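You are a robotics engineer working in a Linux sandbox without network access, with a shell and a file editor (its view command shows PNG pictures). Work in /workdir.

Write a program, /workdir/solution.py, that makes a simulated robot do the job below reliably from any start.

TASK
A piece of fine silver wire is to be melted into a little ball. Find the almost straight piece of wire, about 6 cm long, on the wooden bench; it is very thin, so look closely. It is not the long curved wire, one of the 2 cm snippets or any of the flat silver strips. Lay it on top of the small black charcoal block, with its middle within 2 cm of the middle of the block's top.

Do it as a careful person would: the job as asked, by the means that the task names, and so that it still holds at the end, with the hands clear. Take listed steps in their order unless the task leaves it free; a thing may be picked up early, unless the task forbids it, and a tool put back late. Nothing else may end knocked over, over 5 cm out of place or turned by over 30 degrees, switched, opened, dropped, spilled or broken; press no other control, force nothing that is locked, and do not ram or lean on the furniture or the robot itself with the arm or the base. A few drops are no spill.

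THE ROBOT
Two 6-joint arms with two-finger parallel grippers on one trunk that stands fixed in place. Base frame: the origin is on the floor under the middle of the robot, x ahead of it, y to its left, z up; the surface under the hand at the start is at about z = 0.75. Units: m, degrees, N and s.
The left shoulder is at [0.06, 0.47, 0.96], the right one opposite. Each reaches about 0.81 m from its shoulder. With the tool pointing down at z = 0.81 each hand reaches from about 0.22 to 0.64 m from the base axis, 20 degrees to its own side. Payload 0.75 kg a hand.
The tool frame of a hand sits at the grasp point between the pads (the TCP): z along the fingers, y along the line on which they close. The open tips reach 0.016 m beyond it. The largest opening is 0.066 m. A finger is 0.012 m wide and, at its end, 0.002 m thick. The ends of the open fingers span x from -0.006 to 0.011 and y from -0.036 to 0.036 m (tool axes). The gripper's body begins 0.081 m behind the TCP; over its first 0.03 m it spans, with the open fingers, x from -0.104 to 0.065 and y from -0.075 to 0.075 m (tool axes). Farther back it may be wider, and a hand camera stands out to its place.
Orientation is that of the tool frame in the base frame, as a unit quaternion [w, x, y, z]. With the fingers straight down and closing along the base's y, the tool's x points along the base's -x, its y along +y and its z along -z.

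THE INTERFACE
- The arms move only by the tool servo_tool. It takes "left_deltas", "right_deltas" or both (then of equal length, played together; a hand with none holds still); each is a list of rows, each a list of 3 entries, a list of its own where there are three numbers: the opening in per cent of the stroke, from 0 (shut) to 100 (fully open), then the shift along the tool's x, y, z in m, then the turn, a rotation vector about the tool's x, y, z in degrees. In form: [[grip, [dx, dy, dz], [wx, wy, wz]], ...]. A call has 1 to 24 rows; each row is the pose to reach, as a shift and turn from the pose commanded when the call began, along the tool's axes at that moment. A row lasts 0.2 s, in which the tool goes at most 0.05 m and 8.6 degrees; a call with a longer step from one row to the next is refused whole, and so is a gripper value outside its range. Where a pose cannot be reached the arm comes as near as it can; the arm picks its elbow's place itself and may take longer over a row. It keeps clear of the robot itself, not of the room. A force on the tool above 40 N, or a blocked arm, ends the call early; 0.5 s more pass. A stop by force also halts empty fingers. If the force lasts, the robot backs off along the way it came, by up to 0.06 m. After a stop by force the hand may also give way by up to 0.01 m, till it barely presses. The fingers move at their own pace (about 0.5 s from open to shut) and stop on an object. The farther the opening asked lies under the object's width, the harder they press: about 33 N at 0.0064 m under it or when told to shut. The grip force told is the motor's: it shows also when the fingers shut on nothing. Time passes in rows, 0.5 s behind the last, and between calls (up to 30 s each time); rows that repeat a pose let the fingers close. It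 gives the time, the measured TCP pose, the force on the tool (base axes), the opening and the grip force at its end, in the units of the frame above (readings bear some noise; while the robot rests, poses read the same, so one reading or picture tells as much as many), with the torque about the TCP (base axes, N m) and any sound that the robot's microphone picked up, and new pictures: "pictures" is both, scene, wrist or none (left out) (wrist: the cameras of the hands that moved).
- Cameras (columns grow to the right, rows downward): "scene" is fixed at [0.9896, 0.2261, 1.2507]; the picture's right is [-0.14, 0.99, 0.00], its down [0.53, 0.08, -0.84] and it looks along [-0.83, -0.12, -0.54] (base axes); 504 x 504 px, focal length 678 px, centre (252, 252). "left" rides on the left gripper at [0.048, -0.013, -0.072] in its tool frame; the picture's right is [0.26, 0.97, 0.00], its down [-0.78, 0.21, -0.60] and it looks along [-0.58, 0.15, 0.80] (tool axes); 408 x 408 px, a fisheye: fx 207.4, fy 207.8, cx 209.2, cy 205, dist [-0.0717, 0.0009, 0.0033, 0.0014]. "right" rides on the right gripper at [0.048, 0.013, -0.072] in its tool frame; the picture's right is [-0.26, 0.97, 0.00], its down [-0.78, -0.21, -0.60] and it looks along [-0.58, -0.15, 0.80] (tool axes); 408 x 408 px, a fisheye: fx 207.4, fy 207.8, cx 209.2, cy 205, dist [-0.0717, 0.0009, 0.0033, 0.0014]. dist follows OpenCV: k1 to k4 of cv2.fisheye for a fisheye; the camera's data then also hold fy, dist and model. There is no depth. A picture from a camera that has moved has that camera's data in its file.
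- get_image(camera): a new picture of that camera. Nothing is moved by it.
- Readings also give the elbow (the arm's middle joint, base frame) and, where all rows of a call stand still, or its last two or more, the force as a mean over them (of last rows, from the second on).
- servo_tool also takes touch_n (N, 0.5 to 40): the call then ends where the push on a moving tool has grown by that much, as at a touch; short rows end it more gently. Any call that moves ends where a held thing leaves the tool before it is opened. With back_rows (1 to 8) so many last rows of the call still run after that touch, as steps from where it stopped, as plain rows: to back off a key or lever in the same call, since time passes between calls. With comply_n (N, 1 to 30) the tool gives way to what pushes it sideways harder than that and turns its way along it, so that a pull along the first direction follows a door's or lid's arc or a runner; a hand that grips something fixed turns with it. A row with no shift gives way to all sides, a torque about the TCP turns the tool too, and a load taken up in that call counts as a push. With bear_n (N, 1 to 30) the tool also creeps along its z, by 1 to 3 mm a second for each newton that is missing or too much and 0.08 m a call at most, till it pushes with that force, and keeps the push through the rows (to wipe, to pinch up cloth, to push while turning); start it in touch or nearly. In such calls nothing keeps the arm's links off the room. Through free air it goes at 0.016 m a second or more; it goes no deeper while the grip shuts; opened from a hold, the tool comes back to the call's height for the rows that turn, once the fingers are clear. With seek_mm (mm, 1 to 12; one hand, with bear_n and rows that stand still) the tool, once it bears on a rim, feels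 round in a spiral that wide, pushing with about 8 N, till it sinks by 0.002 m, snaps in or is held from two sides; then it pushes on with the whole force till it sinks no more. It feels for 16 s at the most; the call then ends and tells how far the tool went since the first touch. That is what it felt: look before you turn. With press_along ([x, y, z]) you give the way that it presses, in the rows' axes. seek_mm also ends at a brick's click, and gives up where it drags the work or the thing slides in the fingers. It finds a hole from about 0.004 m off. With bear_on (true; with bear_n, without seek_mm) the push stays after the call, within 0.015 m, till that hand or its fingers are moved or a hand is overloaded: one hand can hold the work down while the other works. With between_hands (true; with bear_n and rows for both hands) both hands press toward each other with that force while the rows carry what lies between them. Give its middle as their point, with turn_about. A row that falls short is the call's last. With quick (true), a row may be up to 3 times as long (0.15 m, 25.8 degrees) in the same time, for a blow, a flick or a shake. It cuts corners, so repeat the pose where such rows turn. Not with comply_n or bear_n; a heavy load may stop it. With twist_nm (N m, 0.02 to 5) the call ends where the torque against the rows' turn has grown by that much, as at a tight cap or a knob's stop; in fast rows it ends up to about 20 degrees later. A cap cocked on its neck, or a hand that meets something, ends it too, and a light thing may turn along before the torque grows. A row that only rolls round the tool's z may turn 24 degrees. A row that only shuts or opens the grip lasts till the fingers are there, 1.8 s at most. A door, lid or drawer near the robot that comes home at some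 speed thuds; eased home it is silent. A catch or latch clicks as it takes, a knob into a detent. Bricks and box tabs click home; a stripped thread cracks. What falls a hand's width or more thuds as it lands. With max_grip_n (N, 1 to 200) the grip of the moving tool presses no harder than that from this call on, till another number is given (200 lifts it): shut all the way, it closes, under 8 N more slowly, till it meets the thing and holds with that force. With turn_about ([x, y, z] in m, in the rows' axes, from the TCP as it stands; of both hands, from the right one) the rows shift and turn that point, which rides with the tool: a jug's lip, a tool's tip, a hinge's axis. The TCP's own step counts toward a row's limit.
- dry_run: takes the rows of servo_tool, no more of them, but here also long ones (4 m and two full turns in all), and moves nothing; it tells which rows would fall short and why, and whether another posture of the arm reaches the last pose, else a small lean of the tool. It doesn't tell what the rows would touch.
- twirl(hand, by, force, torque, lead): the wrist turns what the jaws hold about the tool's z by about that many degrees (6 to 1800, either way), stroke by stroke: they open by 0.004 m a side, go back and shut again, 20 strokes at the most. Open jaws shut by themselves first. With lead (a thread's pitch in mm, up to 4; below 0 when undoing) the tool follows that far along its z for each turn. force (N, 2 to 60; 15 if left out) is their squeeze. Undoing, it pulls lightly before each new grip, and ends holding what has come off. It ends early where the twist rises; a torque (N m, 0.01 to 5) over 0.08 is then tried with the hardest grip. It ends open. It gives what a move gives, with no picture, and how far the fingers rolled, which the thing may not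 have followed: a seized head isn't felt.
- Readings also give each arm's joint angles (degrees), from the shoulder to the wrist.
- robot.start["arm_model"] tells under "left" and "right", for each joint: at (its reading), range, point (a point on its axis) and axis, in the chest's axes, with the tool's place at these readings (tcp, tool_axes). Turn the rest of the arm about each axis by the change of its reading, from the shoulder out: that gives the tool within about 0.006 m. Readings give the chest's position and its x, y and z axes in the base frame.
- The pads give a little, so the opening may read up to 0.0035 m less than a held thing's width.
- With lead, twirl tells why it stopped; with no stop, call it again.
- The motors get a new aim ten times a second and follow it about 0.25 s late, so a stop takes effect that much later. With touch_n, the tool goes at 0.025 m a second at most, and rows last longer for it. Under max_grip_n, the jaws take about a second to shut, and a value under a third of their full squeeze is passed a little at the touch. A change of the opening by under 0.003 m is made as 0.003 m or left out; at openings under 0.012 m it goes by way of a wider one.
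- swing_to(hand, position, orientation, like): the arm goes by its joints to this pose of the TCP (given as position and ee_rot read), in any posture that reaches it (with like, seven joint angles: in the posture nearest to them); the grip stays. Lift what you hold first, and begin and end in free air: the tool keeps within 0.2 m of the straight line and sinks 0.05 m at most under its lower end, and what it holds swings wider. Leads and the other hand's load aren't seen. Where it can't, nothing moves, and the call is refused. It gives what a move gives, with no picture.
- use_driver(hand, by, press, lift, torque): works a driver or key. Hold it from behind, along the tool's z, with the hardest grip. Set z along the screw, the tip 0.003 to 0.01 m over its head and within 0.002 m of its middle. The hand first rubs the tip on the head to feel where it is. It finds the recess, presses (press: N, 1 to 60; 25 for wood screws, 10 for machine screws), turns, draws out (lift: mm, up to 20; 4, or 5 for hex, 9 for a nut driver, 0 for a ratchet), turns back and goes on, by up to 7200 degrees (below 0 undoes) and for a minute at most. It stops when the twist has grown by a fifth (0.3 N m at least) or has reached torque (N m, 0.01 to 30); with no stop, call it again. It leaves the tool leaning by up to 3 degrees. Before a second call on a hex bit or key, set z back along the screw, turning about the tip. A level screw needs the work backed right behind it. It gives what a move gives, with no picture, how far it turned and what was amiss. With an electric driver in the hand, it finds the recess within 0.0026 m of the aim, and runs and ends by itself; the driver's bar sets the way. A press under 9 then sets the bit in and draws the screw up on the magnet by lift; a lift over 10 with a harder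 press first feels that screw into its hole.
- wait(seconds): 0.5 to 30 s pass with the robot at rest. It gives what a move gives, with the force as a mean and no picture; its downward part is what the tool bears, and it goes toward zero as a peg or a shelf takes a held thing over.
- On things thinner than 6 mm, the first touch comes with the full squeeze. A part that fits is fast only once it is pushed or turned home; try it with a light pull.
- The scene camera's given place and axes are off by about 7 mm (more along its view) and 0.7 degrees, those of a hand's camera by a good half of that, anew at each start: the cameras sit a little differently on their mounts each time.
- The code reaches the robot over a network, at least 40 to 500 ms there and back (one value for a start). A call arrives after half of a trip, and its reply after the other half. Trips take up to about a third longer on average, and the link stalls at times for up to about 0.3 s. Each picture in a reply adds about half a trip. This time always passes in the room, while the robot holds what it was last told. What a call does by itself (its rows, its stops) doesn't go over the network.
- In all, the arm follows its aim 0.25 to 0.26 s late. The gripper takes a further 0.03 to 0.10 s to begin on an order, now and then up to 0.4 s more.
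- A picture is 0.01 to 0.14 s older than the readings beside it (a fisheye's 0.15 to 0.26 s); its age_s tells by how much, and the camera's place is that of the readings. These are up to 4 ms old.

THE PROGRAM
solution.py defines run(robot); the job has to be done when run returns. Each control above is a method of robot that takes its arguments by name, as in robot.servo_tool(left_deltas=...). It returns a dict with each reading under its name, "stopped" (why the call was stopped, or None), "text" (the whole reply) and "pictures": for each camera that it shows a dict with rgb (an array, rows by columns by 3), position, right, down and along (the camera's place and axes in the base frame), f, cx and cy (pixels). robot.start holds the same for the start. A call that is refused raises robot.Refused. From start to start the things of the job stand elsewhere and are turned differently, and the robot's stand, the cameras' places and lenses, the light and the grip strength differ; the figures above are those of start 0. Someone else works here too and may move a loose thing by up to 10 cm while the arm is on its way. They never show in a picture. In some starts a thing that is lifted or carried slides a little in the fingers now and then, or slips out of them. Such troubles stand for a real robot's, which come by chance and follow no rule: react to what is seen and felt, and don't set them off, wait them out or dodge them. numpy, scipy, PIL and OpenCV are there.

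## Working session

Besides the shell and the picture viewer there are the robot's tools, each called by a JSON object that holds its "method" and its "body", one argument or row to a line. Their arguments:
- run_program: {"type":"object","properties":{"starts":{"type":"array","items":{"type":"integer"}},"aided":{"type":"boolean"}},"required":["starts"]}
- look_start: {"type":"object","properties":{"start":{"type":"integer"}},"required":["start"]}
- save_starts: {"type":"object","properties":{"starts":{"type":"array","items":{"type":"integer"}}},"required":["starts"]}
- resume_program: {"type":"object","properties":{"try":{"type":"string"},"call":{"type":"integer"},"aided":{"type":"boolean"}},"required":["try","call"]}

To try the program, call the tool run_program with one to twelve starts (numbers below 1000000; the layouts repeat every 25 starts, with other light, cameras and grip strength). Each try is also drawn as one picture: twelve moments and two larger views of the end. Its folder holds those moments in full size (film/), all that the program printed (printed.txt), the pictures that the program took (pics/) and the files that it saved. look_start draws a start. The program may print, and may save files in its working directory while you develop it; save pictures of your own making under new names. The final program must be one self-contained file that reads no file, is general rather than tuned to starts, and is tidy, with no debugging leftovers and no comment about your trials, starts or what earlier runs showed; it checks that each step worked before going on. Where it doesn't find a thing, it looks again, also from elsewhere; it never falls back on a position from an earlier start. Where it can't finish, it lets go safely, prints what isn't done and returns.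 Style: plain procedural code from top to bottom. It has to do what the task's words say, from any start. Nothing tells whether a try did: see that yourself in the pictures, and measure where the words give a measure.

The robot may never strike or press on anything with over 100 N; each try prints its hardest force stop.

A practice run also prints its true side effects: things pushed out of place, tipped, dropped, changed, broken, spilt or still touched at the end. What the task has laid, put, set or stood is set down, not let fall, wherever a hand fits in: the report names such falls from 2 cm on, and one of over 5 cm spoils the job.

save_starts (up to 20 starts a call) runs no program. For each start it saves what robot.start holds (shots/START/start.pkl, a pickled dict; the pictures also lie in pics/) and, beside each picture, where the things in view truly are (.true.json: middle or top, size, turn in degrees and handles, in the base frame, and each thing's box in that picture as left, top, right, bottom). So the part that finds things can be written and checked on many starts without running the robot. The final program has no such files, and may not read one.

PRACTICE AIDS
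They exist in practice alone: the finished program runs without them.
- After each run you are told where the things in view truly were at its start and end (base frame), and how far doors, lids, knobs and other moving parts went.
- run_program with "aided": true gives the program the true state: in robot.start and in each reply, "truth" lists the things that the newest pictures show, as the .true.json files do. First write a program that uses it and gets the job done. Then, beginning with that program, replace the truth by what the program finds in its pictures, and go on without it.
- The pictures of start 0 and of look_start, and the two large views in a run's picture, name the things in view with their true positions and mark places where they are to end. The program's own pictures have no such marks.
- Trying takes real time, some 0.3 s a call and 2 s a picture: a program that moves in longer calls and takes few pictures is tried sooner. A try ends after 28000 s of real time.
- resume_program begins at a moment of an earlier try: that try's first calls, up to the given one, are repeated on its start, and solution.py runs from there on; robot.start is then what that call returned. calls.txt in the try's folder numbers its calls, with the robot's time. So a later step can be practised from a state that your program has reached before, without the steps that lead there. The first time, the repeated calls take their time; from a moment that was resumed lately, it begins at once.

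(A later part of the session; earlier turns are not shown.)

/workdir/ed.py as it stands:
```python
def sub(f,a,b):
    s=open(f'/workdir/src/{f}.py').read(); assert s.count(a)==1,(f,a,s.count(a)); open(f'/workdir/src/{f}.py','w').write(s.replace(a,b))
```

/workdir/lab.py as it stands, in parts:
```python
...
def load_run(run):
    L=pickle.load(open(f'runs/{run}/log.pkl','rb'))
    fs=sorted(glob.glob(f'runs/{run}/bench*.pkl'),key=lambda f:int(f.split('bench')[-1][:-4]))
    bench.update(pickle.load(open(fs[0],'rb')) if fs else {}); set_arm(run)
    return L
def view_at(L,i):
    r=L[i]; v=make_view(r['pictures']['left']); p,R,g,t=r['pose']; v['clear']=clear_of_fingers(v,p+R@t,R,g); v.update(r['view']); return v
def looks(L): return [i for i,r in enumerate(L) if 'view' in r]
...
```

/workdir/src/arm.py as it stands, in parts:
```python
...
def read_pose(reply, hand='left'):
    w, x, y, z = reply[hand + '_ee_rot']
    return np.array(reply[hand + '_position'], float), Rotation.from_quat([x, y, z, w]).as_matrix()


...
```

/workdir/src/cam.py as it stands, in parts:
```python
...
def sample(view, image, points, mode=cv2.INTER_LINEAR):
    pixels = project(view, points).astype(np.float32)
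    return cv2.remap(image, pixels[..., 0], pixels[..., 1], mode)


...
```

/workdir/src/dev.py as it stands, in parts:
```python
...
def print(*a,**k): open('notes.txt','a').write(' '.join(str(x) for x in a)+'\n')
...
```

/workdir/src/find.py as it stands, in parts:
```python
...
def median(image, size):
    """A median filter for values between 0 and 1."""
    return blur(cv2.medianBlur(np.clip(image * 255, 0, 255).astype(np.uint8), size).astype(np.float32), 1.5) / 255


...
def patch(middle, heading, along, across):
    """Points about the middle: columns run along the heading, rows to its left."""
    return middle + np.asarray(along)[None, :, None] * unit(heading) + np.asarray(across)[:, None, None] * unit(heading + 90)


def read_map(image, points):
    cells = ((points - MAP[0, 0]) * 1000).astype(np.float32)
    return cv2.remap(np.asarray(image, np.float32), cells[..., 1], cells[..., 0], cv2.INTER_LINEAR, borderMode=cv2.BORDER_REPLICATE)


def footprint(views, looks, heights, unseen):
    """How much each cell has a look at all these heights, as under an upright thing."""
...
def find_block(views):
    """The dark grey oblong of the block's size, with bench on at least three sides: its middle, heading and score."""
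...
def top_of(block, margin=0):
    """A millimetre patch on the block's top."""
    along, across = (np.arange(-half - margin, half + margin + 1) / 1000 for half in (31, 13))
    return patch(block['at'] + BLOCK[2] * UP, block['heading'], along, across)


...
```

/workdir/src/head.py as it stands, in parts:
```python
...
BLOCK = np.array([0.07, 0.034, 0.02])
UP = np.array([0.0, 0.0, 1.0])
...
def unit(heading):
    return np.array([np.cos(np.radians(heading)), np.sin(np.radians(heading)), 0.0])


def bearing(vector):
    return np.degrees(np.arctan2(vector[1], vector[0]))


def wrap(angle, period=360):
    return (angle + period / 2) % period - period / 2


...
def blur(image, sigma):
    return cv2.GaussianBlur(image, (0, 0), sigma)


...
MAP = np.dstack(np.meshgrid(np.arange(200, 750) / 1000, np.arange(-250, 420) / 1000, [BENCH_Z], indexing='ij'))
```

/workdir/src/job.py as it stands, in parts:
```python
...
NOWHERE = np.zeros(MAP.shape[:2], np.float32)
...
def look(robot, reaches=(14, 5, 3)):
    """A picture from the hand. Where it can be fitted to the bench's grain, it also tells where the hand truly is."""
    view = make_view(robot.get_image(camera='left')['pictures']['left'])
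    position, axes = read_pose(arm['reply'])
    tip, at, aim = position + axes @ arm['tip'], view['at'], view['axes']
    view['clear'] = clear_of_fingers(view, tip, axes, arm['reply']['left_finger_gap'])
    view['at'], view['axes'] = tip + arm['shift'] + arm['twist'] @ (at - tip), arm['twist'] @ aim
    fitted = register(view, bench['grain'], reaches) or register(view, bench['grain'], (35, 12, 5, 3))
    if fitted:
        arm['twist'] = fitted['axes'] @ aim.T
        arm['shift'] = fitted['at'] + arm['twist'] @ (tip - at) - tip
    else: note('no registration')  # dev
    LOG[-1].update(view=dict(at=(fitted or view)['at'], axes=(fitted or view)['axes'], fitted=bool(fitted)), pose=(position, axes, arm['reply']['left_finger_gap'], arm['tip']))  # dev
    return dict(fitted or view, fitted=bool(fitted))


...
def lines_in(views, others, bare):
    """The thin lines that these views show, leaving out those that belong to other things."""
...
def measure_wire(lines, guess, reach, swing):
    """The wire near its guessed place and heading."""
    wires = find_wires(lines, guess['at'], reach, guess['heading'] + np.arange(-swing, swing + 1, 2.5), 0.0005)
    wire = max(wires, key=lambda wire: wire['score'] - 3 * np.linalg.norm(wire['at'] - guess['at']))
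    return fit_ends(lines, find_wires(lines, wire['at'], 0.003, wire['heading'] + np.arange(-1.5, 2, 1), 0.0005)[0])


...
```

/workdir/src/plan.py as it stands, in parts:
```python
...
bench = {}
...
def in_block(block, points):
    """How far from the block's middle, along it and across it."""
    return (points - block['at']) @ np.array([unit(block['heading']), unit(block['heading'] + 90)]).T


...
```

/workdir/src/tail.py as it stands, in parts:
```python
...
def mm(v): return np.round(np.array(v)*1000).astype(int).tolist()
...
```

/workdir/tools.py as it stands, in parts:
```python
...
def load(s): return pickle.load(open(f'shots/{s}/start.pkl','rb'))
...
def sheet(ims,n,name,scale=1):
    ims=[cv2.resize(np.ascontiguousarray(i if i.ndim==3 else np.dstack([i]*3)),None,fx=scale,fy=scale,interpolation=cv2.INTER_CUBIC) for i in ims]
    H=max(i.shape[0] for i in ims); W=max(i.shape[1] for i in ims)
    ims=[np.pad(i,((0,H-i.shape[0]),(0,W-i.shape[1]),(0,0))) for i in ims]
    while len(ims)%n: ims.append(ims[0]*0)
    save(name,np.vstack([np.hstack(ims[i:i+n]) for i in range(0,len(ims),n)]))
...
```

```bash
cd /workdir; tail -n 30 src/job.py; cat src/tail.py; cat src/dev.py; cat build.sh; cat mkset2.py; cat lab.py; ls tmp | head -80
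```

```text
            block = recognise_block(views[-1], bench['block'])
            if block and wire['score'] > 0.3 and np.linalg.norm((wire['at'] - block['at'])[:2]) < 0.018:
                return True
    return False


def do_job(robot):
    get_ready(robot)
    wire = None
    for _ in range(6):
        wire = slide_to_edge(robot, wire or search_wire(robot))
        held = wire and pick_up(robot, wire)
        if held:
            wire, laid = None, lay_down(robot, held)
            if laid and lies_on_block(robot, laid):
                return
    raise Stuck('the wire did not stay in the fingers')


def run(robot):
    try:
        do_job(robot)
        print('Done: the wire lies on the charcoal block.')
    except (Stuck, robot.Refused) as reason:
        print('Not done: the wire is not seen to lie on the block;', reason)
        note('Not done:', reason)  # dev
    if arm['holding']:
        put_back(robot)
    tip, axes = tip_pose()
    go(robot, level(tip, max(tip[2], 0.95)), axes, arm['grip'])


import pickle, time
LOG=[]
def note(*a): open('notes.txt','a').write(' '.join(str(x) for x in a)+'\n')
def mm(v): return np.round(np.array(v)*1000).astype(int).tolist()
def truth_of(name):
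    for r in LOG[::-1]:
        for t in r.get('truth',[]):
            if t['name']==name: return t
def wire_truth():
    t=truth_of('short silver wire')
    return (mm(t['centre']),t.get('yaw'),t.get('tilt')) if t else None
def block_truth():
    t=truth_of('charcoal block')
    return mm(t['centre']) if t else None
class Spy:
    def __init__(s,robot): s.r=robot; s.start=robot.start; s.Refused=robot.Refused; LOG.append(robot.start)
    def __getattr__(s,n):
        def f(**k):
            if len(LOG)==700: LOG.append({}); raise Stuck('practice run cut short')
            r=getattr(s.r,n)(**k); LOG.append(r)
            if r.get('stopped'): note('STOPPED',len(LOG)-1,r['stopped'][:70])
            return r
        return f
real_run=run
def run(robot):
    try: real_run(Spy(robot))
    finally:
        pickle.dump(LOG,open('log.pkl','wb'))

import pickle, json
LOG=[]
def rotation(m): return Rotation.from_matrix(m).as_rotvec()
def bearing(v): return np.degrees(np.arctan2(v[1],v[0]))
def print(*a,**k): open('notes.txt','a').write(' '.join(str(x) for x in a)+'\n')
def truth_of(name):
    for r in LOG[::-1]:
        for t in r.get('truth',[]):
            if t['name']==name: return t
def wire_state():
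    t=truth_of('short silver wire'); return np.array(t['centre'],float),t['yaw'],t['tilt']
class Spy:
    def __init__(s,robot): s.r=robot; s.start=robot.start; s.Refused=robot.Refused; LOG.append(robot.start)
    def __getattr__(s,n):
        def f(**k):
            r=getattr(s.r,n)(**k); LOG.append(r)
            if r.get('stopped'): print('STOPPED',r['stopped'][:70])
            return r
        return f
def run(robot):
    try: trial(Spy(robot))
    finally: pickle.dump(LOG,open('log.pkl','wb'))
def mm(v): return np.round(np.array(v)*1000).astype(int).tolist()
TR=[]
def trace(tip,axes):
    at,R=tip_pose(); e=np.degrees(rotation(R@axes.T)); TR.append('%d,%d/%.1f/t%d/F%d'%(*mm((at-tip)[:2]),e@axes[:,0],wire_state()[2],np.linalg.norm(arm['reply']['left_contact_force'])))
def find_tips(r):
    v=make_view(r['pictures']['left']); p,R=read_pose(r)
    v['at']=R.T@(v['at']-p); v['axes']=R.T@v['axes']
    lum=v['rgb'].astype('f4').mean(2); out=[]
    for k,a1,a2 in ((-1,171,93),(1,116,30.5)):
        c=project(v,np.array([0.009,k*0.033,0.015]))
        U,V=np.meshgrid(np.arange(-22,22.1,.5)+c[0],np.arange(-22,22.1,.5)+c[1])
        g=lambda o: cv2.remap(lum,(U+o[0]).astype('f4'),(V+o[1]).astype('f4'),cv2.INTER_LINEAR)
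        es=[]
        for a,sgn in ((a1,1),(a2,-1)):
            d=unit(a)[:2]; n=unit(a+90*sgn)[:2]
            es.append(np.maximum(sum(g(d*t+n)-g(d*t-n) for t in range(2,14))/12,0))
        s=np.sqrt(es[0]*es[1]); i=np.unravel_index(s.argmax(),s.shape); out.append((s[i],np.array([U[i],V[i]])))
    f=least_squares(lambda x:np.concatenate([project(v,x+[0,k*0.033,0])-b[1] for k,b in zip((-1,1),out)]),[0.009,0,0.015],x_scale=.001)
    return f.x,np.abs(f.fun).max(),min(o[0] for o in out)
def look(robot,first=False):
    r=robot.get_image(camera='left'); v=make_view(r['pictures']['left']); p,R=read_pose(arm['reply'])
    if first: arm['tip']=find_tips(dict(arm['reply'],pictures=r['pictures']))[0]-[0.005,0,0]
    tip=p+R@arm['tip']; at=v['at']; axes=v['axes']
    v['at']=tip+arm['shift']+arm['twist']@(at-tip); v['axes']=arm['twist']@axes
    w=register(v,arm['ref'],(35,12,5,3) if first else (14,5,3))
    if w is None: print('no registration'); return v
    arm['twist']=w['axes']@axes.T; arm['shift']=w['at']+arm['twist']@(tip-at)-tip
    r['view']=dict(at=w['at'],axes=w['axes'])
    return w
def start_up(robot):
    r=robot.start
    arm.update(model=r['arm_model']['left'],chest=np.array(r['chest position']),reply=r,command=read_pose(r),sag=np.array([0,-0.9,0,0,-0.2,0.]),tip=np.array([0.004,0,0.015]),shift=np.zeros(3),twist=np.eye(3))
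    p,R=read_pose(r,'right'); d=R.T@(np.array([0.3,-0.38,1.05])-p); n=int(np.linalg.norm(d)/0.045)+1
    robot.servo_tool(right_deltas=[[100,list(d*(i+1)/n),[0,0,0]] for i in range(n)])
    go(robot,[0.3,0.45,1.03],tool_axes(0),100,pictures='scene')
    arm['scene']=make_view(arm['reply']['pictures']['scene']); arm['ref']=grain(arm['scene'])
    go(robot,[0.42,0.05,0.93],tool_axes(-45,10),100,hold=3); look(robot,True)
    return np.random.default_rng(int(arm['scene']['rgb'].sum())+SEED)
cd /workdir
if [ "$1" = final ]; then cat src/head.py src/cam.py src/find.py src/arm.py src/plan.py src/job.py | grep -v '# dev$' > solution.py
else cat src/head.py src/cam.py src/find.py src/arm.py src/plan.py src/job.py src/tail.py > solution.py; fi
python3 -c "import solution"
exec(open('lab.py').read())
import os
from multiprocessing import Pool
B={0:(501,57),1:(568,169),2:(488,17),3:(613,98),4:(593,199),5:(529,84),6:(522,137),7:(495,158),8:(606,94),9:(595,82),10:(537,136),11:(578,56),12:(457,107),13:(629,174),14:(557,162),15:(486,152),16:(511,170),17:(614,194),18:(620,153),19:(534,103),20:(558,109),21:(496,111),22:(458,131),23:(593,112),24:(496,32)}
def one(d):
    run=d[5:]; n=int(run.split('start')[1]); f=f'tmp/s2_{n}.pkl'
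    if os.path.exists(f): return
    try:
        scene,views,T=views_of(run); views=[v for v in views[:8] if v['fitted']]
        scene,*views=true_up(scene,views)
        pickle.dump((n,scene,views,np.array(B[n%25])/1000),open(f,'wb'))
    except Exception as e: print(run,e)
ds={}
for d in sorted(glob.glob('runs/0[4-9]*')):
    if d>='runs/049' and os.path.exists(d+'/log.pkl') and glob.glob(d+'/bench*.pkl'): ds[d.split('start')[1]]=d
print(sorted(map(int,ds)))
with Pool(4) as p: p.map(one,list(ds.values()))
import pickle,numpy as np,cv2,time,glob,sys
for f in ('head','cam','find'): exec(open(f'src/{f}.py').read())
from tools import sheet,save
def views_of(run):
    L=pickle.load(open(f'runs/{run}/log.pkl','rb')); out=[]
    T={}
    for r in L:
        for t in r.get('truth',[]): T.setdefault(t['name'],t)
    scene=make_view([r for r in L[1:] if 'scene' in r.get('pictures',{})][0]['pictures']['scene'])
    for r in L:
        if 'view' in r:
            v=make_view(r['pictures']['left']); v['raw']=(v['at'],v['axes']); p,R,g,t=r['pose']; v['clear']=clear_of_fingers(v,p+R@t,R,g); v.update(r['view']); v['pose']=r.get('pose'); out.append(v)
    return scene,out,T
def ortho(v,img=None,z=0.75,box=np.s_[20:480,130:560]):
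    return sample(v,v['rgb'] if img is None else img,MAP[box]+[0,0,z-0.75],cv2.INTER_CUBIC)[::-1,::-1]
for f in ('arm','plan'): exec(open(f'src/{f}.py').read())
def set_arm(run):
    r=pickle.load(open(f'runs/{run}/log.pkl','rb'))[0]
    arm.update(model=r['arm_model']['left'],chest=np.array(r['chest position']),shift=np.zeros(3),twist=np.eye(3),tip=np.array([0.004,0,0.015]))
def draw_plan(wire,route,box=np.s_[30:430,150:530]):
    im=(np.dstack([bench['things'],bench['things'],np.maximum(bench['thick'],0.35*must_lean(MAP))])*255).astype('u1').copy()
    px=lambda p:(int(round((p[1]+.25)*1000)),int(round((p[0]-.2)*1000)))
    for x,y,h,c,_ in route[::4]:
        p=level([x,y]); cv2.line(im,px(p-.029*unit(h)),px(p+.029*unit(h)),(0,200,0) if c<15 else (255,0,0),1)
    return im[box][::-1,::-1]
def note(*a): pass
exec(open('src/job.py').read())
def load_run(run):
    L=pickle.load(open(f'runs/{run}/log.pkl','rb'))
    fs=sorted(glob.glob(f'runs/{run}/bench*.pkl'),key=lambda f:int(f.split('bench')[-1][:-4]))
    bench.update(pickle.load(open(fs[0],'rb')) if fs else {}); set_arm(run)
    return L
def view_at(L,i):
    r=L[i]; v=make_view(r['pictures']['left']); p,R,g,t=r['pose']; v['clear']=clear_of_fingers(v,p+R@t,R,g); v.update(r['view']); return v
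def looks(L): return [i for i,r in enumerate(L) if 'view' in r]
def wtruth(r):
    w=[t for t in r.get('truth',[]) if t['name']=='short silver wire']
    return w[0] if w else None
a.png
b.png
f1.py
f2.py
f3.py
f4.py
f5.py
g1.py
g2.py
g3.py
g4.py
l.py
m0.png
m1.png
m2.png
s2_0.pkl
s2_10.pkl
s2_11.pkl
s2_12.pkl
s2_133.pkl
s2_15.pkl
s2_16.pkl
s2_17.pkl
s2_18.pkl
s2_19.pkl
s2_20.pkl
s2_21.pkl
s2_22.pkl
s2_23.pkl
s2_24.pkl
s2_30.pkl
s2_31.pkl
s2_32.pkl
s2_33.pkl
s2_34.pkl
s2_35.pkl
s2_37.pkl
s2_58.pkl
s2_59.pkl
s2_8.pkl
s2_84.pkl
s2_9.pkl
survey1.py
```

```bash
cd /workdir; cat > t33.py <<'E'
exec(open('lab.py').read())
from multiprocessing import Pool
def one(f):
    n,scene,views,B=pickle.load(open(f,'rb'))
    grey = footprint(views, dark_grey, (0.002, 0.01, 0.018), 0.4)
    b=find_block(views)
    # colour on the true top
    out=[]
    top=[footprint(views, lambda c,k=k: c[...,k], (0.02,), 0) for k in range(3)]
    i,j=np.round((B-MAP[0,0,:2])*1000).astype(int)
    c=[np.median(t[i-9:i+10,j-9:j+10]) for t in top]
    i2,j2=np.round((b['at'][:2]-MAP[0,0,:2])*1000).astype(int)
    # tray colour
    return n,'%3d miss %s sc %.2f top %s nviews %d'%(n,np.round((b['at'][:2]-B)*1000),b['score'],np.round(c,2),len(views)),(grey,top)
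with Pool(2) as p: R=sorted(p.map(one,glob.glob('tmp/s2_*.pkl')),key=lambda r:r[0])
for r in R: print(r[1])
pickle.dump(R,open('tmp/t33.pkl','wb'))
E
time python3 t33.py; cat tools.py
```

```text
  0 miss [-4.  0.] sc 0.88 top [-0.68 -0.16 -0.  ] nviews 8
  8 miss [ 7. -6.] sc 0.49 top [-0.83 -0.06  0.  ] nviews 8
  9 miss [-1. -4.] sc 0.54 top [-0.75 -0.05  0.01] nviews 8
 10 miss [3. 3.] sc 0.77 top [-0.79 -0.14  0.01] nviews 8
 11 miss [3. 3.] sc 0.70 top [-0.85 -0.08 -0.01] nviews 8
 12 miss [ 9. -5.] sc 0.91 top [-0.88 -0.13 -0.  ] nviews 8
 15 miss [-1. -4.] sc 0.85 top [-0.78 -0.15  0.  ] nviews 8
 16 miss [-3.  2.] sc 0.75 top [-0.65 -0.13  0.  ] nviews 8
 17 miss [-3. -3.] sc 0.49 top [-0.9  -0.08 -0.02] nviews 8
 18 miss [-110. -235.] sc 0.38 top [-0.73 -0.04  0.01] nviews 8
 19 miss [10.  4.] sc 0.70 top [-0.83 -0.09  0.  ] nviews 8
 20 miss [0. 1.] sc 0.73 top [-0.77 -0.1   0.  ] nviews 8
 21 miss [ 9. -9.] sc 0.81 top [-0.85 -0.11  0.  ] nviews 8
 22 miss [1. 1.] sc 0.86 top [-0.88 -0.1   0.01] nviews 8
 23 miss [2. 6.] sc 0.72 top [-0.72 -0.09 -0.01] nviews 8
 24 miss [6. 2.] sc 0.64 top [-1.01 -0.06 -0.  ] nviews 8
 30 miss [3. 1.] sc 0.88 top [-0.82 -0.17 -0.01] nviews 8
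 31 miss [-2.  2.] sc 0.79 top [-0.8  -0.14 -0.01] nviews 8
 32 miss [-4. -3.] sc 0.56 top [-0.82 -0.04  0.01] nviews 8
 33 miss [9. 0.] sc 0.76 top [-0.94 -0.12 -0.01] nviews 8
 34 miss [0. 4.] sc 0.45 top [-0.92 -0.05 -0.  ] nviews 8
 35 miss [4. 9.] sc 0.65 top [-0.82 -0.07  0.01] nviews 8
 37 miss [ 0. -4.] sc 0.63 top [-0.81 -0.05 -0.  ] nviews 8
 58 miss [ 6. -1.] sc 0.56 top [-1.   -0.09 -0.01] nviews 8
 59 miss [0. 5.] sc 0.64 top [-0.85 -0.09  0.  ] nviews 8
 84 miss [-2.  5.] sc 0.60 top [-0.74 -0.06 -0.  ] nviews 8
133 miss [ 3. -1.] sc 0.70 top [-0.93 -0.12  0.  ] nviews 8
import json,pickle,numpy as np,cv2
def truth(s):
    out={}
    for c in ['scene','left','right']:
        for t in json.load(open(f'shots/{s}/pics/000_{c}.true.json'))['things']:
            out.setdefault(t['name'],t)
    return out
def load(s): return pickle.load(open(f'shots/{s}/start.pkl','rb'))
def save(n,rgb): cv2.imwrite(n,np.ascontiguousarray(rgb[...,::-1]) if rgb.ndim==3 else rgb)
def project(p,P):
    P=np.asarray(P,float); d=P-p['position']
    x=d@p['right']; y=d@p['down']; z=d@p['along']
    if p.get('model')=='fisheye':
        r=np.hypot(x,y)+1e-12; th=np.arctan2(r,z); k=p['dist']; t2=th*th
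        td=th*(1+t2*(k[0]+t2*(k[1]+t2*(k[2]+t2*k[3]))))
        return p['cx']+p['f']*td*x/r, p['cy']+p['fy']*td*y/r
    return p['cx']+p['f']*x/z, p['cy']+p.get('fy',p['f'])*y/z
def top(p,x0,x1,y0,y1,res,z=0.75):
    X,Y=np.meshgrid(np.arange(x1,x0,-res),np.arange(y1,y0,-res),indexing='ij')
    u,v=project(p,np.dstack([X,Y,X*0+z]))
    return cv2.remap(p['rgb'],(u-.5).astype('f4'),(v-.5).astype('f4'),cv2.INTER_CUBIC)
def sheet(ims,n,name,scale=1):
    ims=[cv2.resize(np.ascontiguousarray(i if i.ndim==3 else np.dstack([i]*3)),None,fx=scale,fy=scale,interpolation=cv2.INTER_CUBIC) for i in ims]
    H=max(i.shape[0] for i in ims); W=max(i.shape[1] for i in ims)
    ims=[np.pad(i,((0,H-i.shape[0]),(0,W-i.shape[1]),(0,0))) for i in ims]
    while len(ims)%n: ims.append(ims[0]*0)
    save(name,np.vstack([np.hstack(ims[i:i+n]) for i in range(0,len(ims),n)]))
def log(run): return pickle.load(open(f'runs/{run}/log.pkl','rb'))
real	2m23.379s
user	4m12.942s
sys	0m4.802s
```

```bash
cd /workdir; cat > t34.py <<'E'
exec(open('lab.py').read())
R=pickle.load(open('tmp/t33.pkl','rb'))
ims=[]
for n,txt,(grey,top) in R:
    if n in (18,34,8,17):
        box=np.s_[180:520,60:560]
        f=lambda a:np.clip(a,0,255).astype('u1')[box][::-1,::-1]
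        ims+= [f((top[0]+2)*100), f(128+top[1]*250), f(grey*255)]
sheet(ims,3,'o.png')
E
python3 t34.py
```

```text
(no output)
```

View /workdir/o.png

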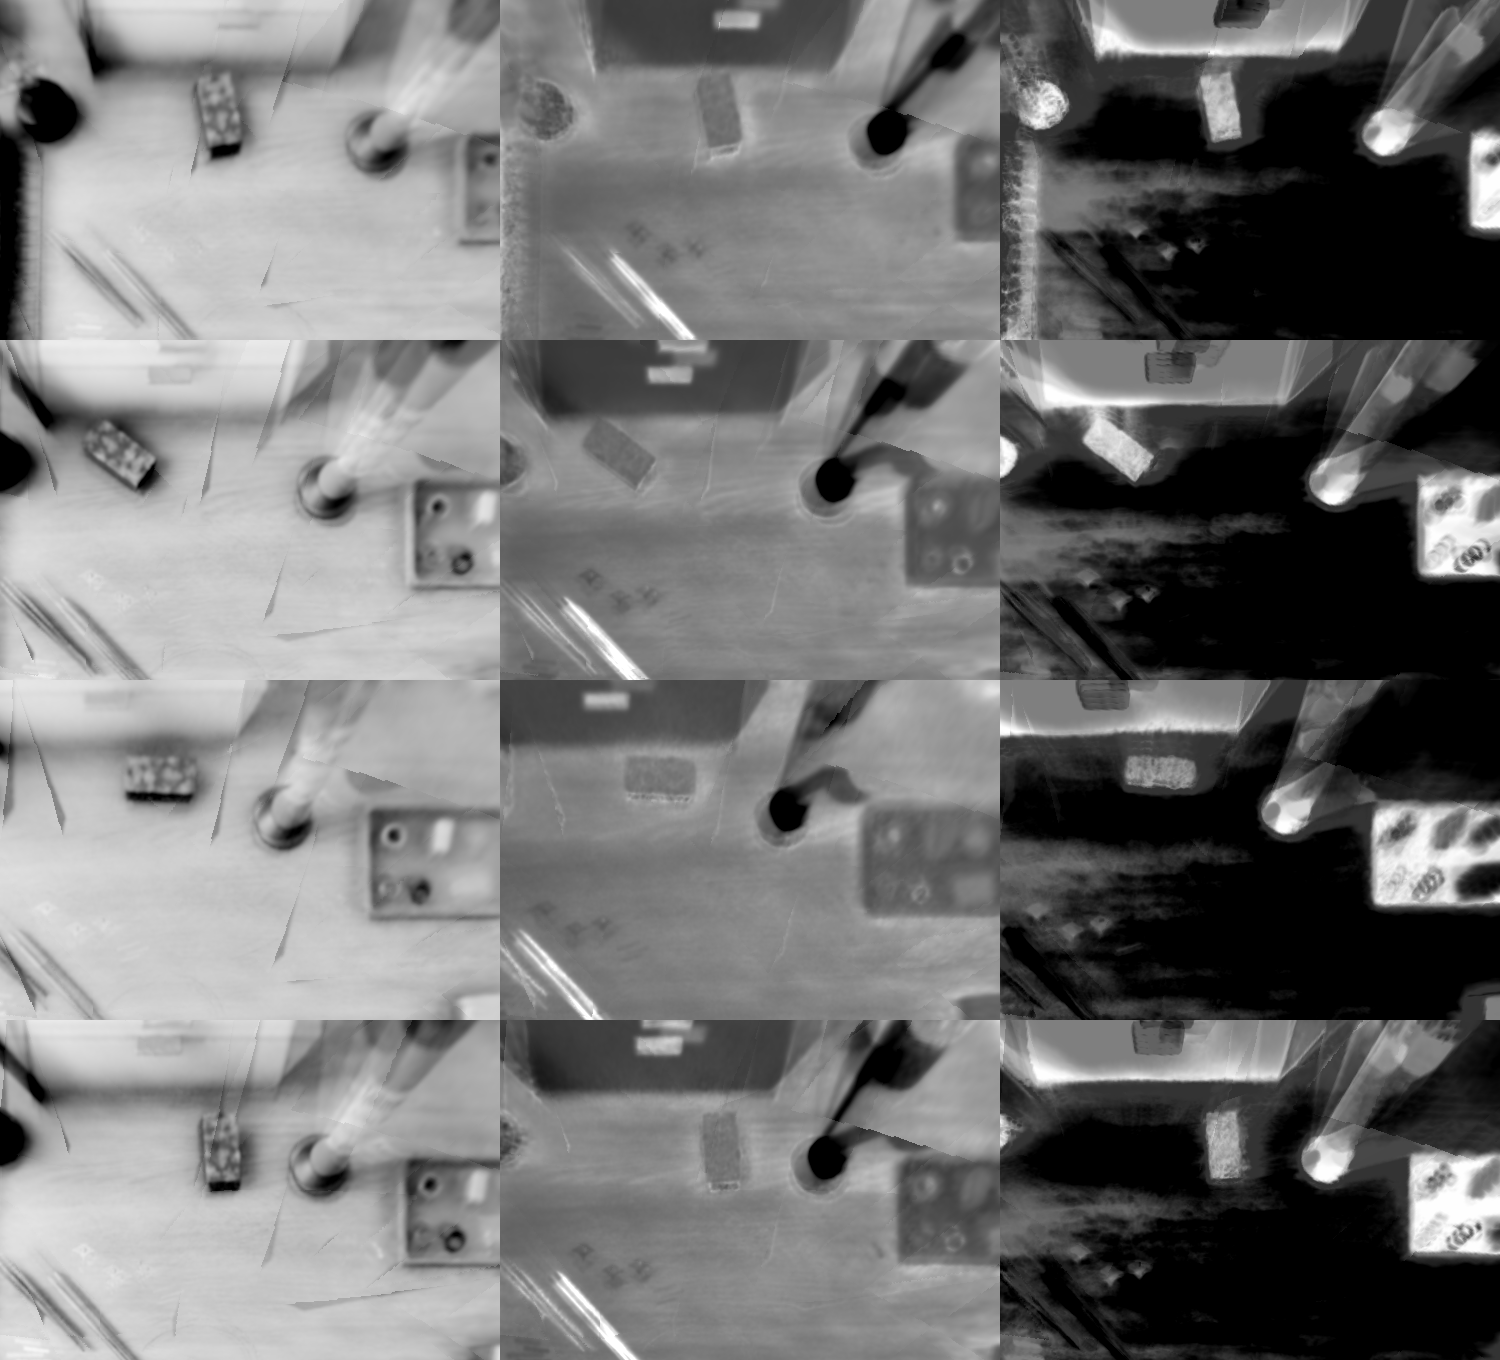

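```bash
cd /workdir; cat > t35.py <<'E'
exec(open('lab.py').read())
R=pickle.load(open('tmp/t33.pkl','rb'))
import re
Bs={n:pickle.load(open(f'tmp/s2_{n}.pkl','rb'))[3] for n,_,_ in R}
from multiprocessing import Pool
def one(r):
    n,txt,(grey,top)=r
    L,RB,G=top
    band=blur(L,1.2)-blur(L,4)
    mottled=np.clip(np.sqrt(blur(band**2,3))/0.06,0,1)
    offsets = np.dstack(np.mgrid[-50:51, -50:51]) / 1000
    S=[];parts=[]
    Hs=list(range(-90,90,10))
    for heading in Hs:
        along, across = offsets @ unit(heading)[:2], offsets @ unit(heading + 90)[:2]
        def mean(left, right, low, high, image=grey):
            inside = (along > left) & (along < right) & (across > low) & (across < high)
            return cv2.filter2D(image, -1, inside / inside.sum())
        a, b = BLOCK[:2] / 2
        sides = np.sort([mean(a, a + 0.009, -b, b), mean(-a - 0.009, -a, -b, b), mean(-a, a, b, b + 0.009), mean(-a, a, -b - 0.009, -b)], 0)
        score = mean(-a, a, -b, b) - 0.6 * sides.mean(0) - 0.4 * sides[2]
        S.append(score)
    S=np.array(S); out=[]
    for k in range(5):
        h,i,j=np.unravel_index(S.argmax(),S.shape); sc=S[h,i,j]
        blk=dict(at=MAP[i,j],heading=Hs[h]); P=top_of(blk,-2)
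        g=lambda im: read_map(im,P)
        e=g(np.abs(band)); cells=[e[a:a+12,b:b+20].mean() for a in (0,11) for b in (0,20,39)]
        true=np.linalg.norm(MAP[i,j,:2]-Bs[n])<0.02
        out.append('%3d %s sc %.2f at %s L %.2f RB %.2f G %.3f sdRB %.3f sdG %.3f mott min %.3f mean %.3f'%(n,'T' if true else '-',sc,np.round(MAP[i,j,:2]*1000).astype(int),np.median(g(L)),np.median(g(RB)),np.median(g(G)),g(RB).std(),g(G).std(),min(cells),np.mean(cells)))
        S[:,max(i-30,0):i+30,max(j-30,0):j+30]=-1
    return out
with Pool(2) as p: O=sum(p.map(one,R),[])
for o in O:
    if ' T ' in o: print(o)
F=[o for o in O if ' - ' in o]
F.sort(key=lambda o:-float(o.split('min')[1].split()[0]))
print(*F[:25],sep='\n')
E
time python3 t35.py
```

```text
  0 T sc 0.70 at [497  57] L -0.57 RB -0.14 G -0.001 sdRB 0.027 sdG 0.009 mott min 0.086 mean 0.098
  8 T sc 0.40 at [613  88] L -0.73 RB -0.06 G 0.002 sdRB 0.014 sdG 0.006 mott min 0.064 mean 0.084
  9 T sc 0.44 at [594  78] L -0.65 RB -0.05 G 0.010 sdRB 0.013 sdG 0.005 mott min 0.077 mean 0.092
 10 T sc 0.61 at [540 139] L -0.63 RB -0.13 G 0.010 sdRB 0.017 sdG 0.007 mott min 0.082 mean 0.103
 11 T sc 0.55 at [581  59] L -0.76 RB -0.08 G -0.008 sdRB 0.015 sdG 0.011 mott min 0.085 mean 0.101
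 12 T sc 0.71 at [466 102] L -0.75 RB -0.12 G 0.003 sdRB 0.017 sdG 0.008 mott min 0.100 mean 0.112
 15 T sc 0.67 at [485 148] L -0.70 RB -0.14 G 0.003 sdRB 0.023 sdG 0.007 mott min 0.088 mean 0.101
 16 T sc 0.61 at [507 173] L -0.55 RB -0.12 G 0.004 sdRB 0.018 sdG 0.007 mott min 0.081 mean 0.093
 17 T sc 0.39 at [611 191] L -0.83 RB -0.08 G -0.017 sdRB 0.013 sdG 0.010 mott min 0.091 mean 0.099
 19 T sc 0.55 at [543 106] L -0.71 RB -0.09 G 0.002 sdRB 0.018 sdG 0.008 mott min 0.080 mean 0.093
 20 T sc 0.57 at [557 111] L -0.67 RB -0.09 G 0.005 sdRB 0.028 sdG 0.007 mott min 0.087 mean 0.105
 21 T sc 0.64 at [504 103] L -0.79 RB -0.11 G 0.004 sdRB 0.015 sdG 0.008 mott min 0.086 mean 0.100
 22 T sc 0.68 at [459 132] L -0.76 RB -0.10 G 0.008 sdRB 0.015 sdG 0.006 mott min 0.093 mean 0.107
 23 T sc 0.59 at [595 118] L -0.61 RB -0.09 G -0.008 sdRB 0.008 sdG 0.011 mott min 0.081 mean 0.089
 24 T sc 0.51 at [502  34] L -0.90 RB -0.06 G -0.003 sdRB 0.020 sdG 0.007 mott min 0.092 mean 0.102
 30 T sc 0.68 at [532  86] L -0.71 RB -0.15 G -0.005 sdRB 0.025 sdG 0.010 mott min 0.098 mean 0.105
 31 T sc 0.62 at [520 138] L -0.67 RB -0.13 G -0.005 sdRB 0.018 sdG 0.011 mott min 0.098 mean 0.109
 32 T sc 0.45 at [491 155] L -0.67 RB -0.04 G 0.009 sdRB 0.009 sdG 0.006 mott min 0.087 mean 0.094
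 33 T sc 0.61 at [615  94] L -0.82 RB -0.11 G -0.006 sdRB 0.012 sdG 0.008 mott min 0.075 mean 0.097
 34 T sc 0.35 at [595  86] L -0.86 RB -0.05 G 0.002 sdRB 0.017 sdG 0.009 mott min 0.078 mean 0.101
 35 T sc 0.51 at [541 145] L -0.71 RB -0.07 G 0.011 sdRB 0.012 sdG 0.007 mott min 0.091 mean 0.112
 37 T sc 0.49 at [457 103] L -0.71 RB -0.05 G -0.001 sdRB 0.012 sdG 0.009 mott min 0.092 mean 0.104
 58 T sc 0.46 at [613  94] L -0.90 RB -0.08 G -0.007 sdRB 0.015 sdG 0.007 mott min 0.055 mean 0.086
 59 T sc 0.51 at [595  87] L -0.79 RB -0.08 G 0.008 sdRB 0.015 sdG 0.008 mott min 0.075 mean 0.098
 84 T sc 0.48 at [593  87] L -0.70 RB -0.06 G -0.001 sdRB 0.012 sdG 0.009 mott min 0.072 mean 0.092
133 T sc 0.56 at [609  93] L -0.82 RB -0.11 G 0.006 sdRB 0.019 sdG 0.007 mott min 0.089 mean 0.105
  0 - sc 0.41 at [615 270] L -2.01 RB -0.14 G -0.008 sdRB 0.062 sdG 0.017 mott min 0.074 mean 0.126
 21 - sc 0.35 at [577 -78] L -1.00 RB -0.19 G -0.056 sdRB 0.065 sdG 0.035 mott min 0.062 mean 0.085
 18 - sc 0.31 at [241  48] L -1.14 RB -0.88 G 0.016 sdRB 0.357 sdG 0.027 mott min 0.059 mean 0.107
 15 - sc 0.45 at [602 362] L -2.22 RB -0.18 G 0.015 sdRB 0.057 sdG 0.021 mott min 0.055 mean 0.095
  0 - sc 0.46 at [569 -67] L -0.93 RB -0.68 G 0.205 sdRB 0.454 sdG 0.206 mott min 0.052 mean 0.101
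 11 - sc 0.32 at [348 295] L -1.54 RB -0.09 G -0.015 sdRB 0.041 sdG 0.023 mott min 0.049 mean 0.071
 15 - sc 0.40 at [500 -76] L -0.82 RB -0.26 G -0.054 sdRB 0.034 sdG 0.017 mott min 0.049 mean 0.071
  0 - sc 0.39 at [ 493 -177] L -0.76 RB -0.24 G -0.048 sdRB 0.045 sdG 0.010 mott min 0.048 mean 0.086
  8 - sc 0.30 at [620 259] L -2.44 RB -0.11 G -0.000 sdRB 0.088 sdG 0.023 mott min 0.048 mean 0.094
 35 - sc 0.42 at [619 325] L -2.45 RB -0.14 G 0.005 sdRB 0.076 sdG 0.016 mott min 0.048 mean 0.103
 32 - sc 0.35 at [609 363] L -2.28 RB -0.11 G 0.009 sdRB 0.078 sdG 0.023 mott min 0.047 mean 0.100
 35 - sc 0.40 at [ 503 -125] L -0.86 RB -0.20 G -0.047 sdRB 0.034 sdG 0.013 mott min 0.047 mean 0.094
 16 - sc 0.43 at [568  32] L -0.83 RB -0.41 G 0.115 sdRB 0.409 sdG 0.178 mott min 0.046 mean 0.104
 16 - sc 0.42 at [495 -79] L -0.73 RB -0.20 G -0.050 sdRB 0.026 sdG 0.012 mott min 0.045 mean 0.077
 30 - sc 0.42 at [609 314] L -2.40 RB -0.15 G 0.003 sdRB 0.058 sdG 0.031 mott min 0.043 mean 0.078
 31 - sc 0.43 at [ 561 -167] L -0.79 RB -0.23 G -0.064 sdRB 0.073 sdG 0.027 mott min 0.043 mean 0.068
  0 - sc 0.34 at [ 560 -168] L -0.89 RB -0.24 G -0.054 sdRB 0.086 sdG 0.023 mott min 0.042 mean 0.067
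 33 - sc 0.43 at [ 504 -176] L -0.77 RB -0.19 G -0.044 sdRB 0.030 sdG 0.010 mott min 0.042 mean 0.075
 58 - sc 0.40 at [614 269] L -2.57 RB -0.15 G 0.015 sdRB 0.078 sdG 0.025 mott min 0.042 mean 0.070
 32 - sc 0.33 at [565 -76] L -1.06 RB -0.13 G -0.055 sdRB 0.069 sdG 0.031 mott min 0.041 mean 0.087
 12 - sc 0.36 at [614 324] L -2.25 RB -0.14 G 0.005 sdRB 0.059 sdG 0.018 mott min 0.040 mean 0.063
 10 - sc 0.39 at [ 505 -118] L -0.96 RB -0.24 G -0.052 sdRB 0.041 sdG 0.015 mott min 0.039 mean 0.066
 34 - sc 0.39 at [ 501 -120] L -0.92 RB -0.14 G -0.063 sdRB 0.051 sdG 0.016 mott min 0.039 mean 0.069
133 - sc 0.37 at [606 269] L -2.46 RB -0.14 G 0.017 sdRB 0.063 sdG 0.035 mott min 0.039 mean 0.070
 11 - sc 0.33 at [607 278] L -2.14 RB -0.12 G 0.007 sdRB 0.057 sdG 0.028 mott min 0.038 mean 0.076
real	0m30.619s
user	0m52.279s
sys	0m1.311s
```

```bash
cd /workdir; cat ed.py; cat > e1.py <<'E'
from ed import sub
sub('job',"'torch', mm(bench['torch']), 'edge'","'torch', bench['torch'] is not None and mm(bench['torch']), 'edge'")
sub('find','''    """The dark grey oblong of the block's size, with bench on at least three sides: its middle, heading and score."""
    grey = footprint(views, dark_grey, (0.002, 0.01, 0.018), 0.4)
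    top = footprint(views, lambda colour: colour[..., 0], (BLOCK[2],), 0)
    mottled = np.clip(np.abs(blur(top, 1) - median((top + 3) / 4, 15) * 4 + 3) / 0.1, 0, 1) * (grey > 0.4)
    offsets = np.dstack(np.mgrid[-50:51, -50:51]) / 1000
''','''    """The dark grey oblong of the block's size that is mottled all over: its middle, heading and score."""
    grey = footprint(views, dark_grey, (0.002, 0.01, 0.018), 0.4)
    top = np.dstack([footprint(views, lambda colour: colour[..., k], BLOCK[2:], 0) for k in range(3)])
    hue = np.clip(2 - np.abs(blur(top, 2) - [-0.75, -0.08, 0]) / [0.5, 0.1, 0.025], 0, 1).min(2)
    mottled = np.clip(np.sqrt(blur((blur(top[..., 0], 1.2) - blur(top[..., 0], 4)) ** 2, 2)) / 0.06, 0, 1)
    offsets = np.dstack(np.mgrid[-50:51, -50:51]) / 1000
''')
sub('find','''        score *= 0.5 + mean(0.006 - a, a - 0.006, 0.006 - b, b - 0.006, mottled)
''','''        score *= mean(0.006 - a, a - 0.006, 0.006 - b, b - 0.006, hue * mottled) ** 2
''')
E
python3 e1.py; cat > t33.py <<'E'
exec(open('lab.py').read().replace("for f in ('head','cam','find'): exec(open(f'src/{f}.py').read())","""for f in ('head','cam','find'): exec(open(f'src/{f}.py').read().replace("        cell = np.unravel_index(score.argmax(), score.shape)\\n","        cell = np.unravel_index(score.argmax(), score.shape); ALL.append(score)\\n"))"""))
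from multiprocessing import Pool
def one(f):
    global ALL
    ALL=[]
    n,scene,views,B=pickle.load(open(f,'rb'))
    b=find_block(views); S=np.max(ALL,0); S[np.linalg.norm(MAP[...,:2]-B,axis=2)<0.05]=0
    i=np.unravel_index(S.argmax(),S.shape)
    return n,'%3d miss %s h %d sc %.2f  next %.2f %s'%(n,np.round((b['at'][:2]-B)*1000),b['heading'],b['score'],S.max(),MAP[i][:2])
with Pool(2) as p: R=sorted(p.map(one,glob.glob('tmp/s2_*.pkl')),key=lambda r:r[0])
for r in R: print(r[1])
E
time python3 t33.py
```

```text
def sub(f,a,b):
    s=open(f'/workdir/src/{f}.py').read(); assert s.count(a)==1,(f,a,s.count(a)); open(f'/workdir/src/{f}.py','w').write(s.replace(a,b))
  0 miss [-4.  0.] h 30 sc 0.69  next 0.18 [ 0.356 -0.25 ]
  8 miss [ 7. -6.] h 10 sc 0.40  next 0.16 [0.345 0.28 ]
  9 miss [-1. -4.] h 0 sc 0.43  next 0.13 [0.229 0.32 ]
 10 miss [3. 3.] h -85 sc 0.61  next 0.11 [0.613 0.341]
 11 miss [0. 3.] h 0 sc 0.55  next 0.13 [0.348 0.284]
 12 miss [ 8. -6.] h 60 sc 0.71  next 0.15 [0.622 0.343]
 15 miss [-1. -4.] h -30 sc 0.67  next 0.11 [0.246 0.376]
 16 miss [-4.  2.] h -50 sc 0.60  next 0.12 [ 0.317 -0.157]
 17 miss [-3. -3.] h 50 sc 0.39  next 0.14 [0.337 0.324]
 18 miss [ 6. -4.] h -90 sc 0.29  next 0.10 [0.21  0.349]
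 19 miss [10.  4.] h 75 sc 0.56  next 0.13 [0.394 0.334]
 20 miss [0. 1.] h -75 sc 0.58  next 0.13 [0.607 0.341]
 21 miss [ 8. -8.] h 45 sc 0.64  next 0.10 [0.619 0.386]
 22 miss [1. 1.] h -40 sc 0.68  next 0.09 [0.619 0.389]
 23 miss [2. 6.] h -90 sc 0.58  next 0.08 [0.494 0.334]
 24 miss [5. 2.] h -60 sc 0.50  next 0.13 [0.235 0.319]
 30 miss [3. 1.] h -25 sc 0.69  next 0.11 [0.355 0.333]
 31 miss [-2.  2.] h -90 sc 0.61  next 0.13 [0.618 0.291]
 32 miss [-4. -3.] h 25 sc 0.45  next 0.07 [0.695 0.366]
 33 miss [8. 0.] h 10 sc 0.61  next 0.13 [0.354 0.291]
 34 miss [0. 4.] h 0 sc 0.35  next 0.14 [0.244 0.363]
 35 miss [4. 9.] h -90 sc 0.51  next 0.11 [0.242 0.343]
 37 miss [ 0. -4.] h 60 sc 0.49  next 0.16 [0.238 0.328]
 58 miss [7. 0.] h 10 sc 0.45  next 0.13 [0.342 0.29 ]
 59 miss [0. 5.] h 0 sc 0.51  next 0.10 [0.616 0.339]
 84 miss [-2.  5.] h 0 sc 0.47  next 0.10 [0.612 0.347]
133 miss [ 3. -1.] h 10 sc 0.56  next 0.16 [0.34  0.294]
real	1m58.357s
user	3m20.468s
sys	0m10.844s
```

```bash
cd /workdir; for n in 15 16 18 19 20 21 23 24 133; do echo == $n; grep -n "block seen\|laid\|^tool\|^down\|lay strain" runs/061_start$n/notes.txt | cut -c1-100 | head -20; done; cat t32.py; ls runs/061_start19
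```

```text
== 15
28:lay strain 0.9
30:  block seen 0.94 [0, 0, 0]
31:tool -141 10 block [485, 148, 750] None
32:down [0, 0, 0] None
34:laid 0.66 [0, 1, 0] None None
35:  block seen 0.93 [0, 0, 0]
== 16
34:lay strain 0.4
36:  block seen 0.88 [0, 0, 0]
37:tool 97 9 block [508, 172, 750] None
38:down [1, 0, 0] None
40:laid 0.66 [-18, -6, 0] None None
41:  block seen 0.82 [0, 0, 0]
42:laid 0.64 [-18, -7, 0] None None
43:  block seen 0.73 [0, 0, 0]
44:laid 0.58 [0, 1, 0] None None
45:  block seen 0.86 [0, 0, 0]
== 18
48:lay strain 10.5
50:  block seen 0.68 [9, -1, 0]
51:tool -133 31 block [510, -82, 750] None
52:down [-5, 4, 45] None
54:laid 0.35 [-16, 0, 0] None None
55:  block seen 0.68 [-11, 0, 0]
== 19
26:lay strain 0.7
28:  block seen 0.90 [0, 0, 0]
29:tool -105 14 block [544, 107, 750] None
30:down [1, 0, 1] None
32:laid 0.71 [-22, 0, 0] None None
33:  block seen 0.94 [0, 0, 0]
34:laid 0.74 [-22, 1, 0] None None
35:  block seen 0.94 [0, 0, 0]
36:laid 0.69 [-22, 1, 0] None None
37:  block seen 0.94 [0, 0, 0]
== 20
50:lay strain 1.3
52:  block seen 0.90 [0, 0, 0]
53:tool -147 25 block [558, 110, 750] None
54:down [1, 0, -1] None
56:laid 0.45 [0, -2, 0] None None
57:  block seen 0.94 [0, 0, 0]
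== 21
26:lay strain 1.1
28:  block seen 0.83 [0, 0, 0]
29:tool -174 25 block [505, 102, 750] None
30:down [-1, 1, 0] None
32:laid 0.68 [3, -2, 0] None None
33:  block seen 0.90 [-1, 1, 0]
== 23
25:lay strain 1.4
27:  block seen 0.92 [0, 0, 0]
28:tool -114 25 block [595, 118, 750] None
29:down [1, -1, 2] None
31:laid 0.75 [-19, -4, 0] None None
32:  block seen 0.93 [0, 0, 0]
33:laid 0.67 [-19, -3, 0] None None
34:  block seen 0.95 [0, 0, 0]
35:laid 0.74 [-19, -3, 0] None None
36:  block seen 0.92 [0, 0, 0]
== 24
28:lay strain 1.9
30:  block seen 0.91 [0, 0, 0]
31:tool -161 31 block [502, 34, 750] None
32:down [0, 0, 1] None
34:laid 0.42 [0, -2, 0] None None
35:  block seen 0.94 [0, 0, 0]
== 133
67:lay strain 1.8
69:  block seen 0.91 [0, 0, 0]
70:tool -128 31 block [609, 93, 750] None
71:down [0, 0, -1] None
73:laid 0.57 [0, -4, 0] None None
74:  block seen 0.91 [0, 0, 0]
exec(open('lab.py').read())
run=sys.argv[1]; L=load_run(run); x,y=float(sys.argv[2]),float(sys.argv[3]); ks=looks(L); ims=[]
for i in [ks[int(a)] for a in sys.argv[4:]]:
    v=view_at(L,i); P=patch(level([x,y]),90,np.arange(-160,160)*0.0005,np.arange(-160,160)*0.0005)[:,::-1]
    im=(255*(sample(v,v['rgb'],P,cv2.INTER_CUBIC)/255.)**0.7).astype('u1').copy(); cv2.putText(im,str(i),(5,20),0,0.6,(255,255,0),2); ims.append(im)
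ims+=[ims[0]*0]*(-len(ims)%5)
cv2.imwrite('t.png',np.vstack([np.hstack(ims[k:k+5]) for k in range(0,len(ims),5)])[...,::-1])
bench41.pkl
calls.txt
film
film.png
log.pkl
notes.txt
pics
printed.txt
solution.py
```

```bash
cd /workdir; cat > t36.py <<'E'
exec(open('lab.py').read())
import re
ims=[]
for d in sorted(glob.glob('runs/0[56]*')):
    try: N=open(d+'/notes.txt').read()
    except: continue
    if '\nlaid' not in N or not glob.glob(d+'/bench*'): continue
    L=load_run(d[5:]); 
    op=[i for i,r in enumerate(L) if i>50 and r.get('left_finger_gap',1)<0.002]
    if not op: continue
    ks=[k for k in looks(L)]
    # the first look after the first release
    rel=next((i for i in range(op[0],len(L)) if L[i].get('left_finger_gap',0)>0.003 and read_pose(L[i])[0][2]>0.775 and read_pose(L[i])[0][0]>0.4),None) 
    if rel is None: continue
    ks=[k for k in ks if k>rel][:1]
    if not ks: continue
    v=view_at(L,ks[0]); b=bench['block']
    h=bearing(L[ks[0]]['pose'][1][:,0])
    out=[]
    for hh in (h,h+90):
        laid=dict(at=b['at']+0.02*UP,heading=hh)
        w=measure_wire(lines_in([v],NOWHERE,NOWHERE+1),laid,0.012,35)
        out.append('%.2f %s %d'%(w['score'],np.round(in_block(b,w['at'])*1000),wrap(w['heading']-hh,180)))
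    print(d[5:],'skew %d'%wrap(h-b['heading'],180),out)
    P=patch(b['at']+0.02*UP,b['heading'],np.arange(-100,100)*0.0005,np.arange(-70,70)*0.0005)
    im=(255*(sample(v,v['rgb'],P,cv2.INTER_CUBIC)/255.)**0.7).astype('u1').copy(); cv2.putText(im,d[5:],(5,12),0,0.4,(255,255,0),1); ims.append(im)
sheet(ims,6,'o.png',1.3)
E
time python3 t36.py
```

```text
050_start0 skew -82 ['0.20 [ 2. -6.] 24', '0.29 [ 6. -1.] -16']
050_start10 skew -7 ['0.53 [-1. -2.] 0', '0.22 [ 1. -4.] -30']
050_start11 skew 43 ['0.24 [6. 1.] -30', '0.28 [-5. -7.] -23']
050_start12 skew -34 ['0.10 [-4.  0.] 31', '0.05 [-4. -3.] -34']
051_start0 skew 23 ['0.64 [0. 2.] -8', '0.24 [-1.  0.] 16']
051_start11 skew -31 ['0.00 [10. -8.] -36', '0.00 [ 4. 13.] -36']
051_start31 skew 47 ['0.37 [ 0. -8.] 33', '0.39 [-9. -9.] 19']
051_start33 skew 13 ['0.25 [  1. -11.] 4', '0.20 [-14.   1.] 28']
051_start37 skew -33 ['0.09 [-9. -1.] 7', '0.04 [-5.  5.] -35']
051_start8 skew 59 ['0.49 [ 3. -0.] -21', '0.24 [-11.   0.] -28']
052_start30 skew 48 ['0.77 [ 1. -1.] 3', '0.16 [-4.  6.] -13']
052_start35 skew -68 ['0.00 [-9. 11.] -36', '0.02 [7. 3.] 3']
052_start8 skew 54 ['0.59 [-3.  5.] -26', '0.17 [-3. -4.] 14']
052_start9 skew -86 ['0.00 [-5. 13.] -36', '0.00 [-14.  -4.] -36']
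060_start31 skew 7 ['0.73 [ 1. -1.] -9', '0.18 [ 8. -9.] 34']
060_start32 skew 0 ['0.66 [-0. -1.] 3', '0.26 [ 1. -4.] 29']
060_start58 skew -56 ['0.15 [  1. -14.] -33', '0.19 [-9. -9.] 9']
060_start59 skew 23 ['0.00 [11.  9.] -36', '0.00 [-8. 12.] -36']
061_start133 skew 41 ['0.57 [-0. -4.] 19', '0.15 [ 6. -7.] 12']
061_start15 skew 66 ['0.65 [-0.  0.] 9', '0.17 [-4. -3.] 29']
061_start16 skew -27 ['0.55 [-1.  0.] 0', '0.24 [-11.  -5.] 26']
061_start17 skew -26 ['0.51 [2. 0.] 8', '0.21 [13.  3.] -14']
061_start18 skew -23 ['0.04 [-26.   2.] 44', '0.07 [-10.  -6.] -35']
061_start19 skew 0 ['0.30 [4. 2.] 8', '0.21 [-2. -5.] 11']
061_start20 skew -82 ['0.24 [  1. -46.] -8', '0.12 [ 27. -22.] -39']
061_start21 skew -41 ['0.69 [ 1. -4.] 17', '0.20 [10. -4.] 7']
061_start23 skew -25 ['0.50 [-4.  2.] 14', '0.18 [-9.  7.] -30']
061_start24 skew 78 ['0.40 [-1.  6.] 24', '0.16 [11.  2.] 21']
real	0m35.247s
user	0m34.309s
sys	0m0.819s
```

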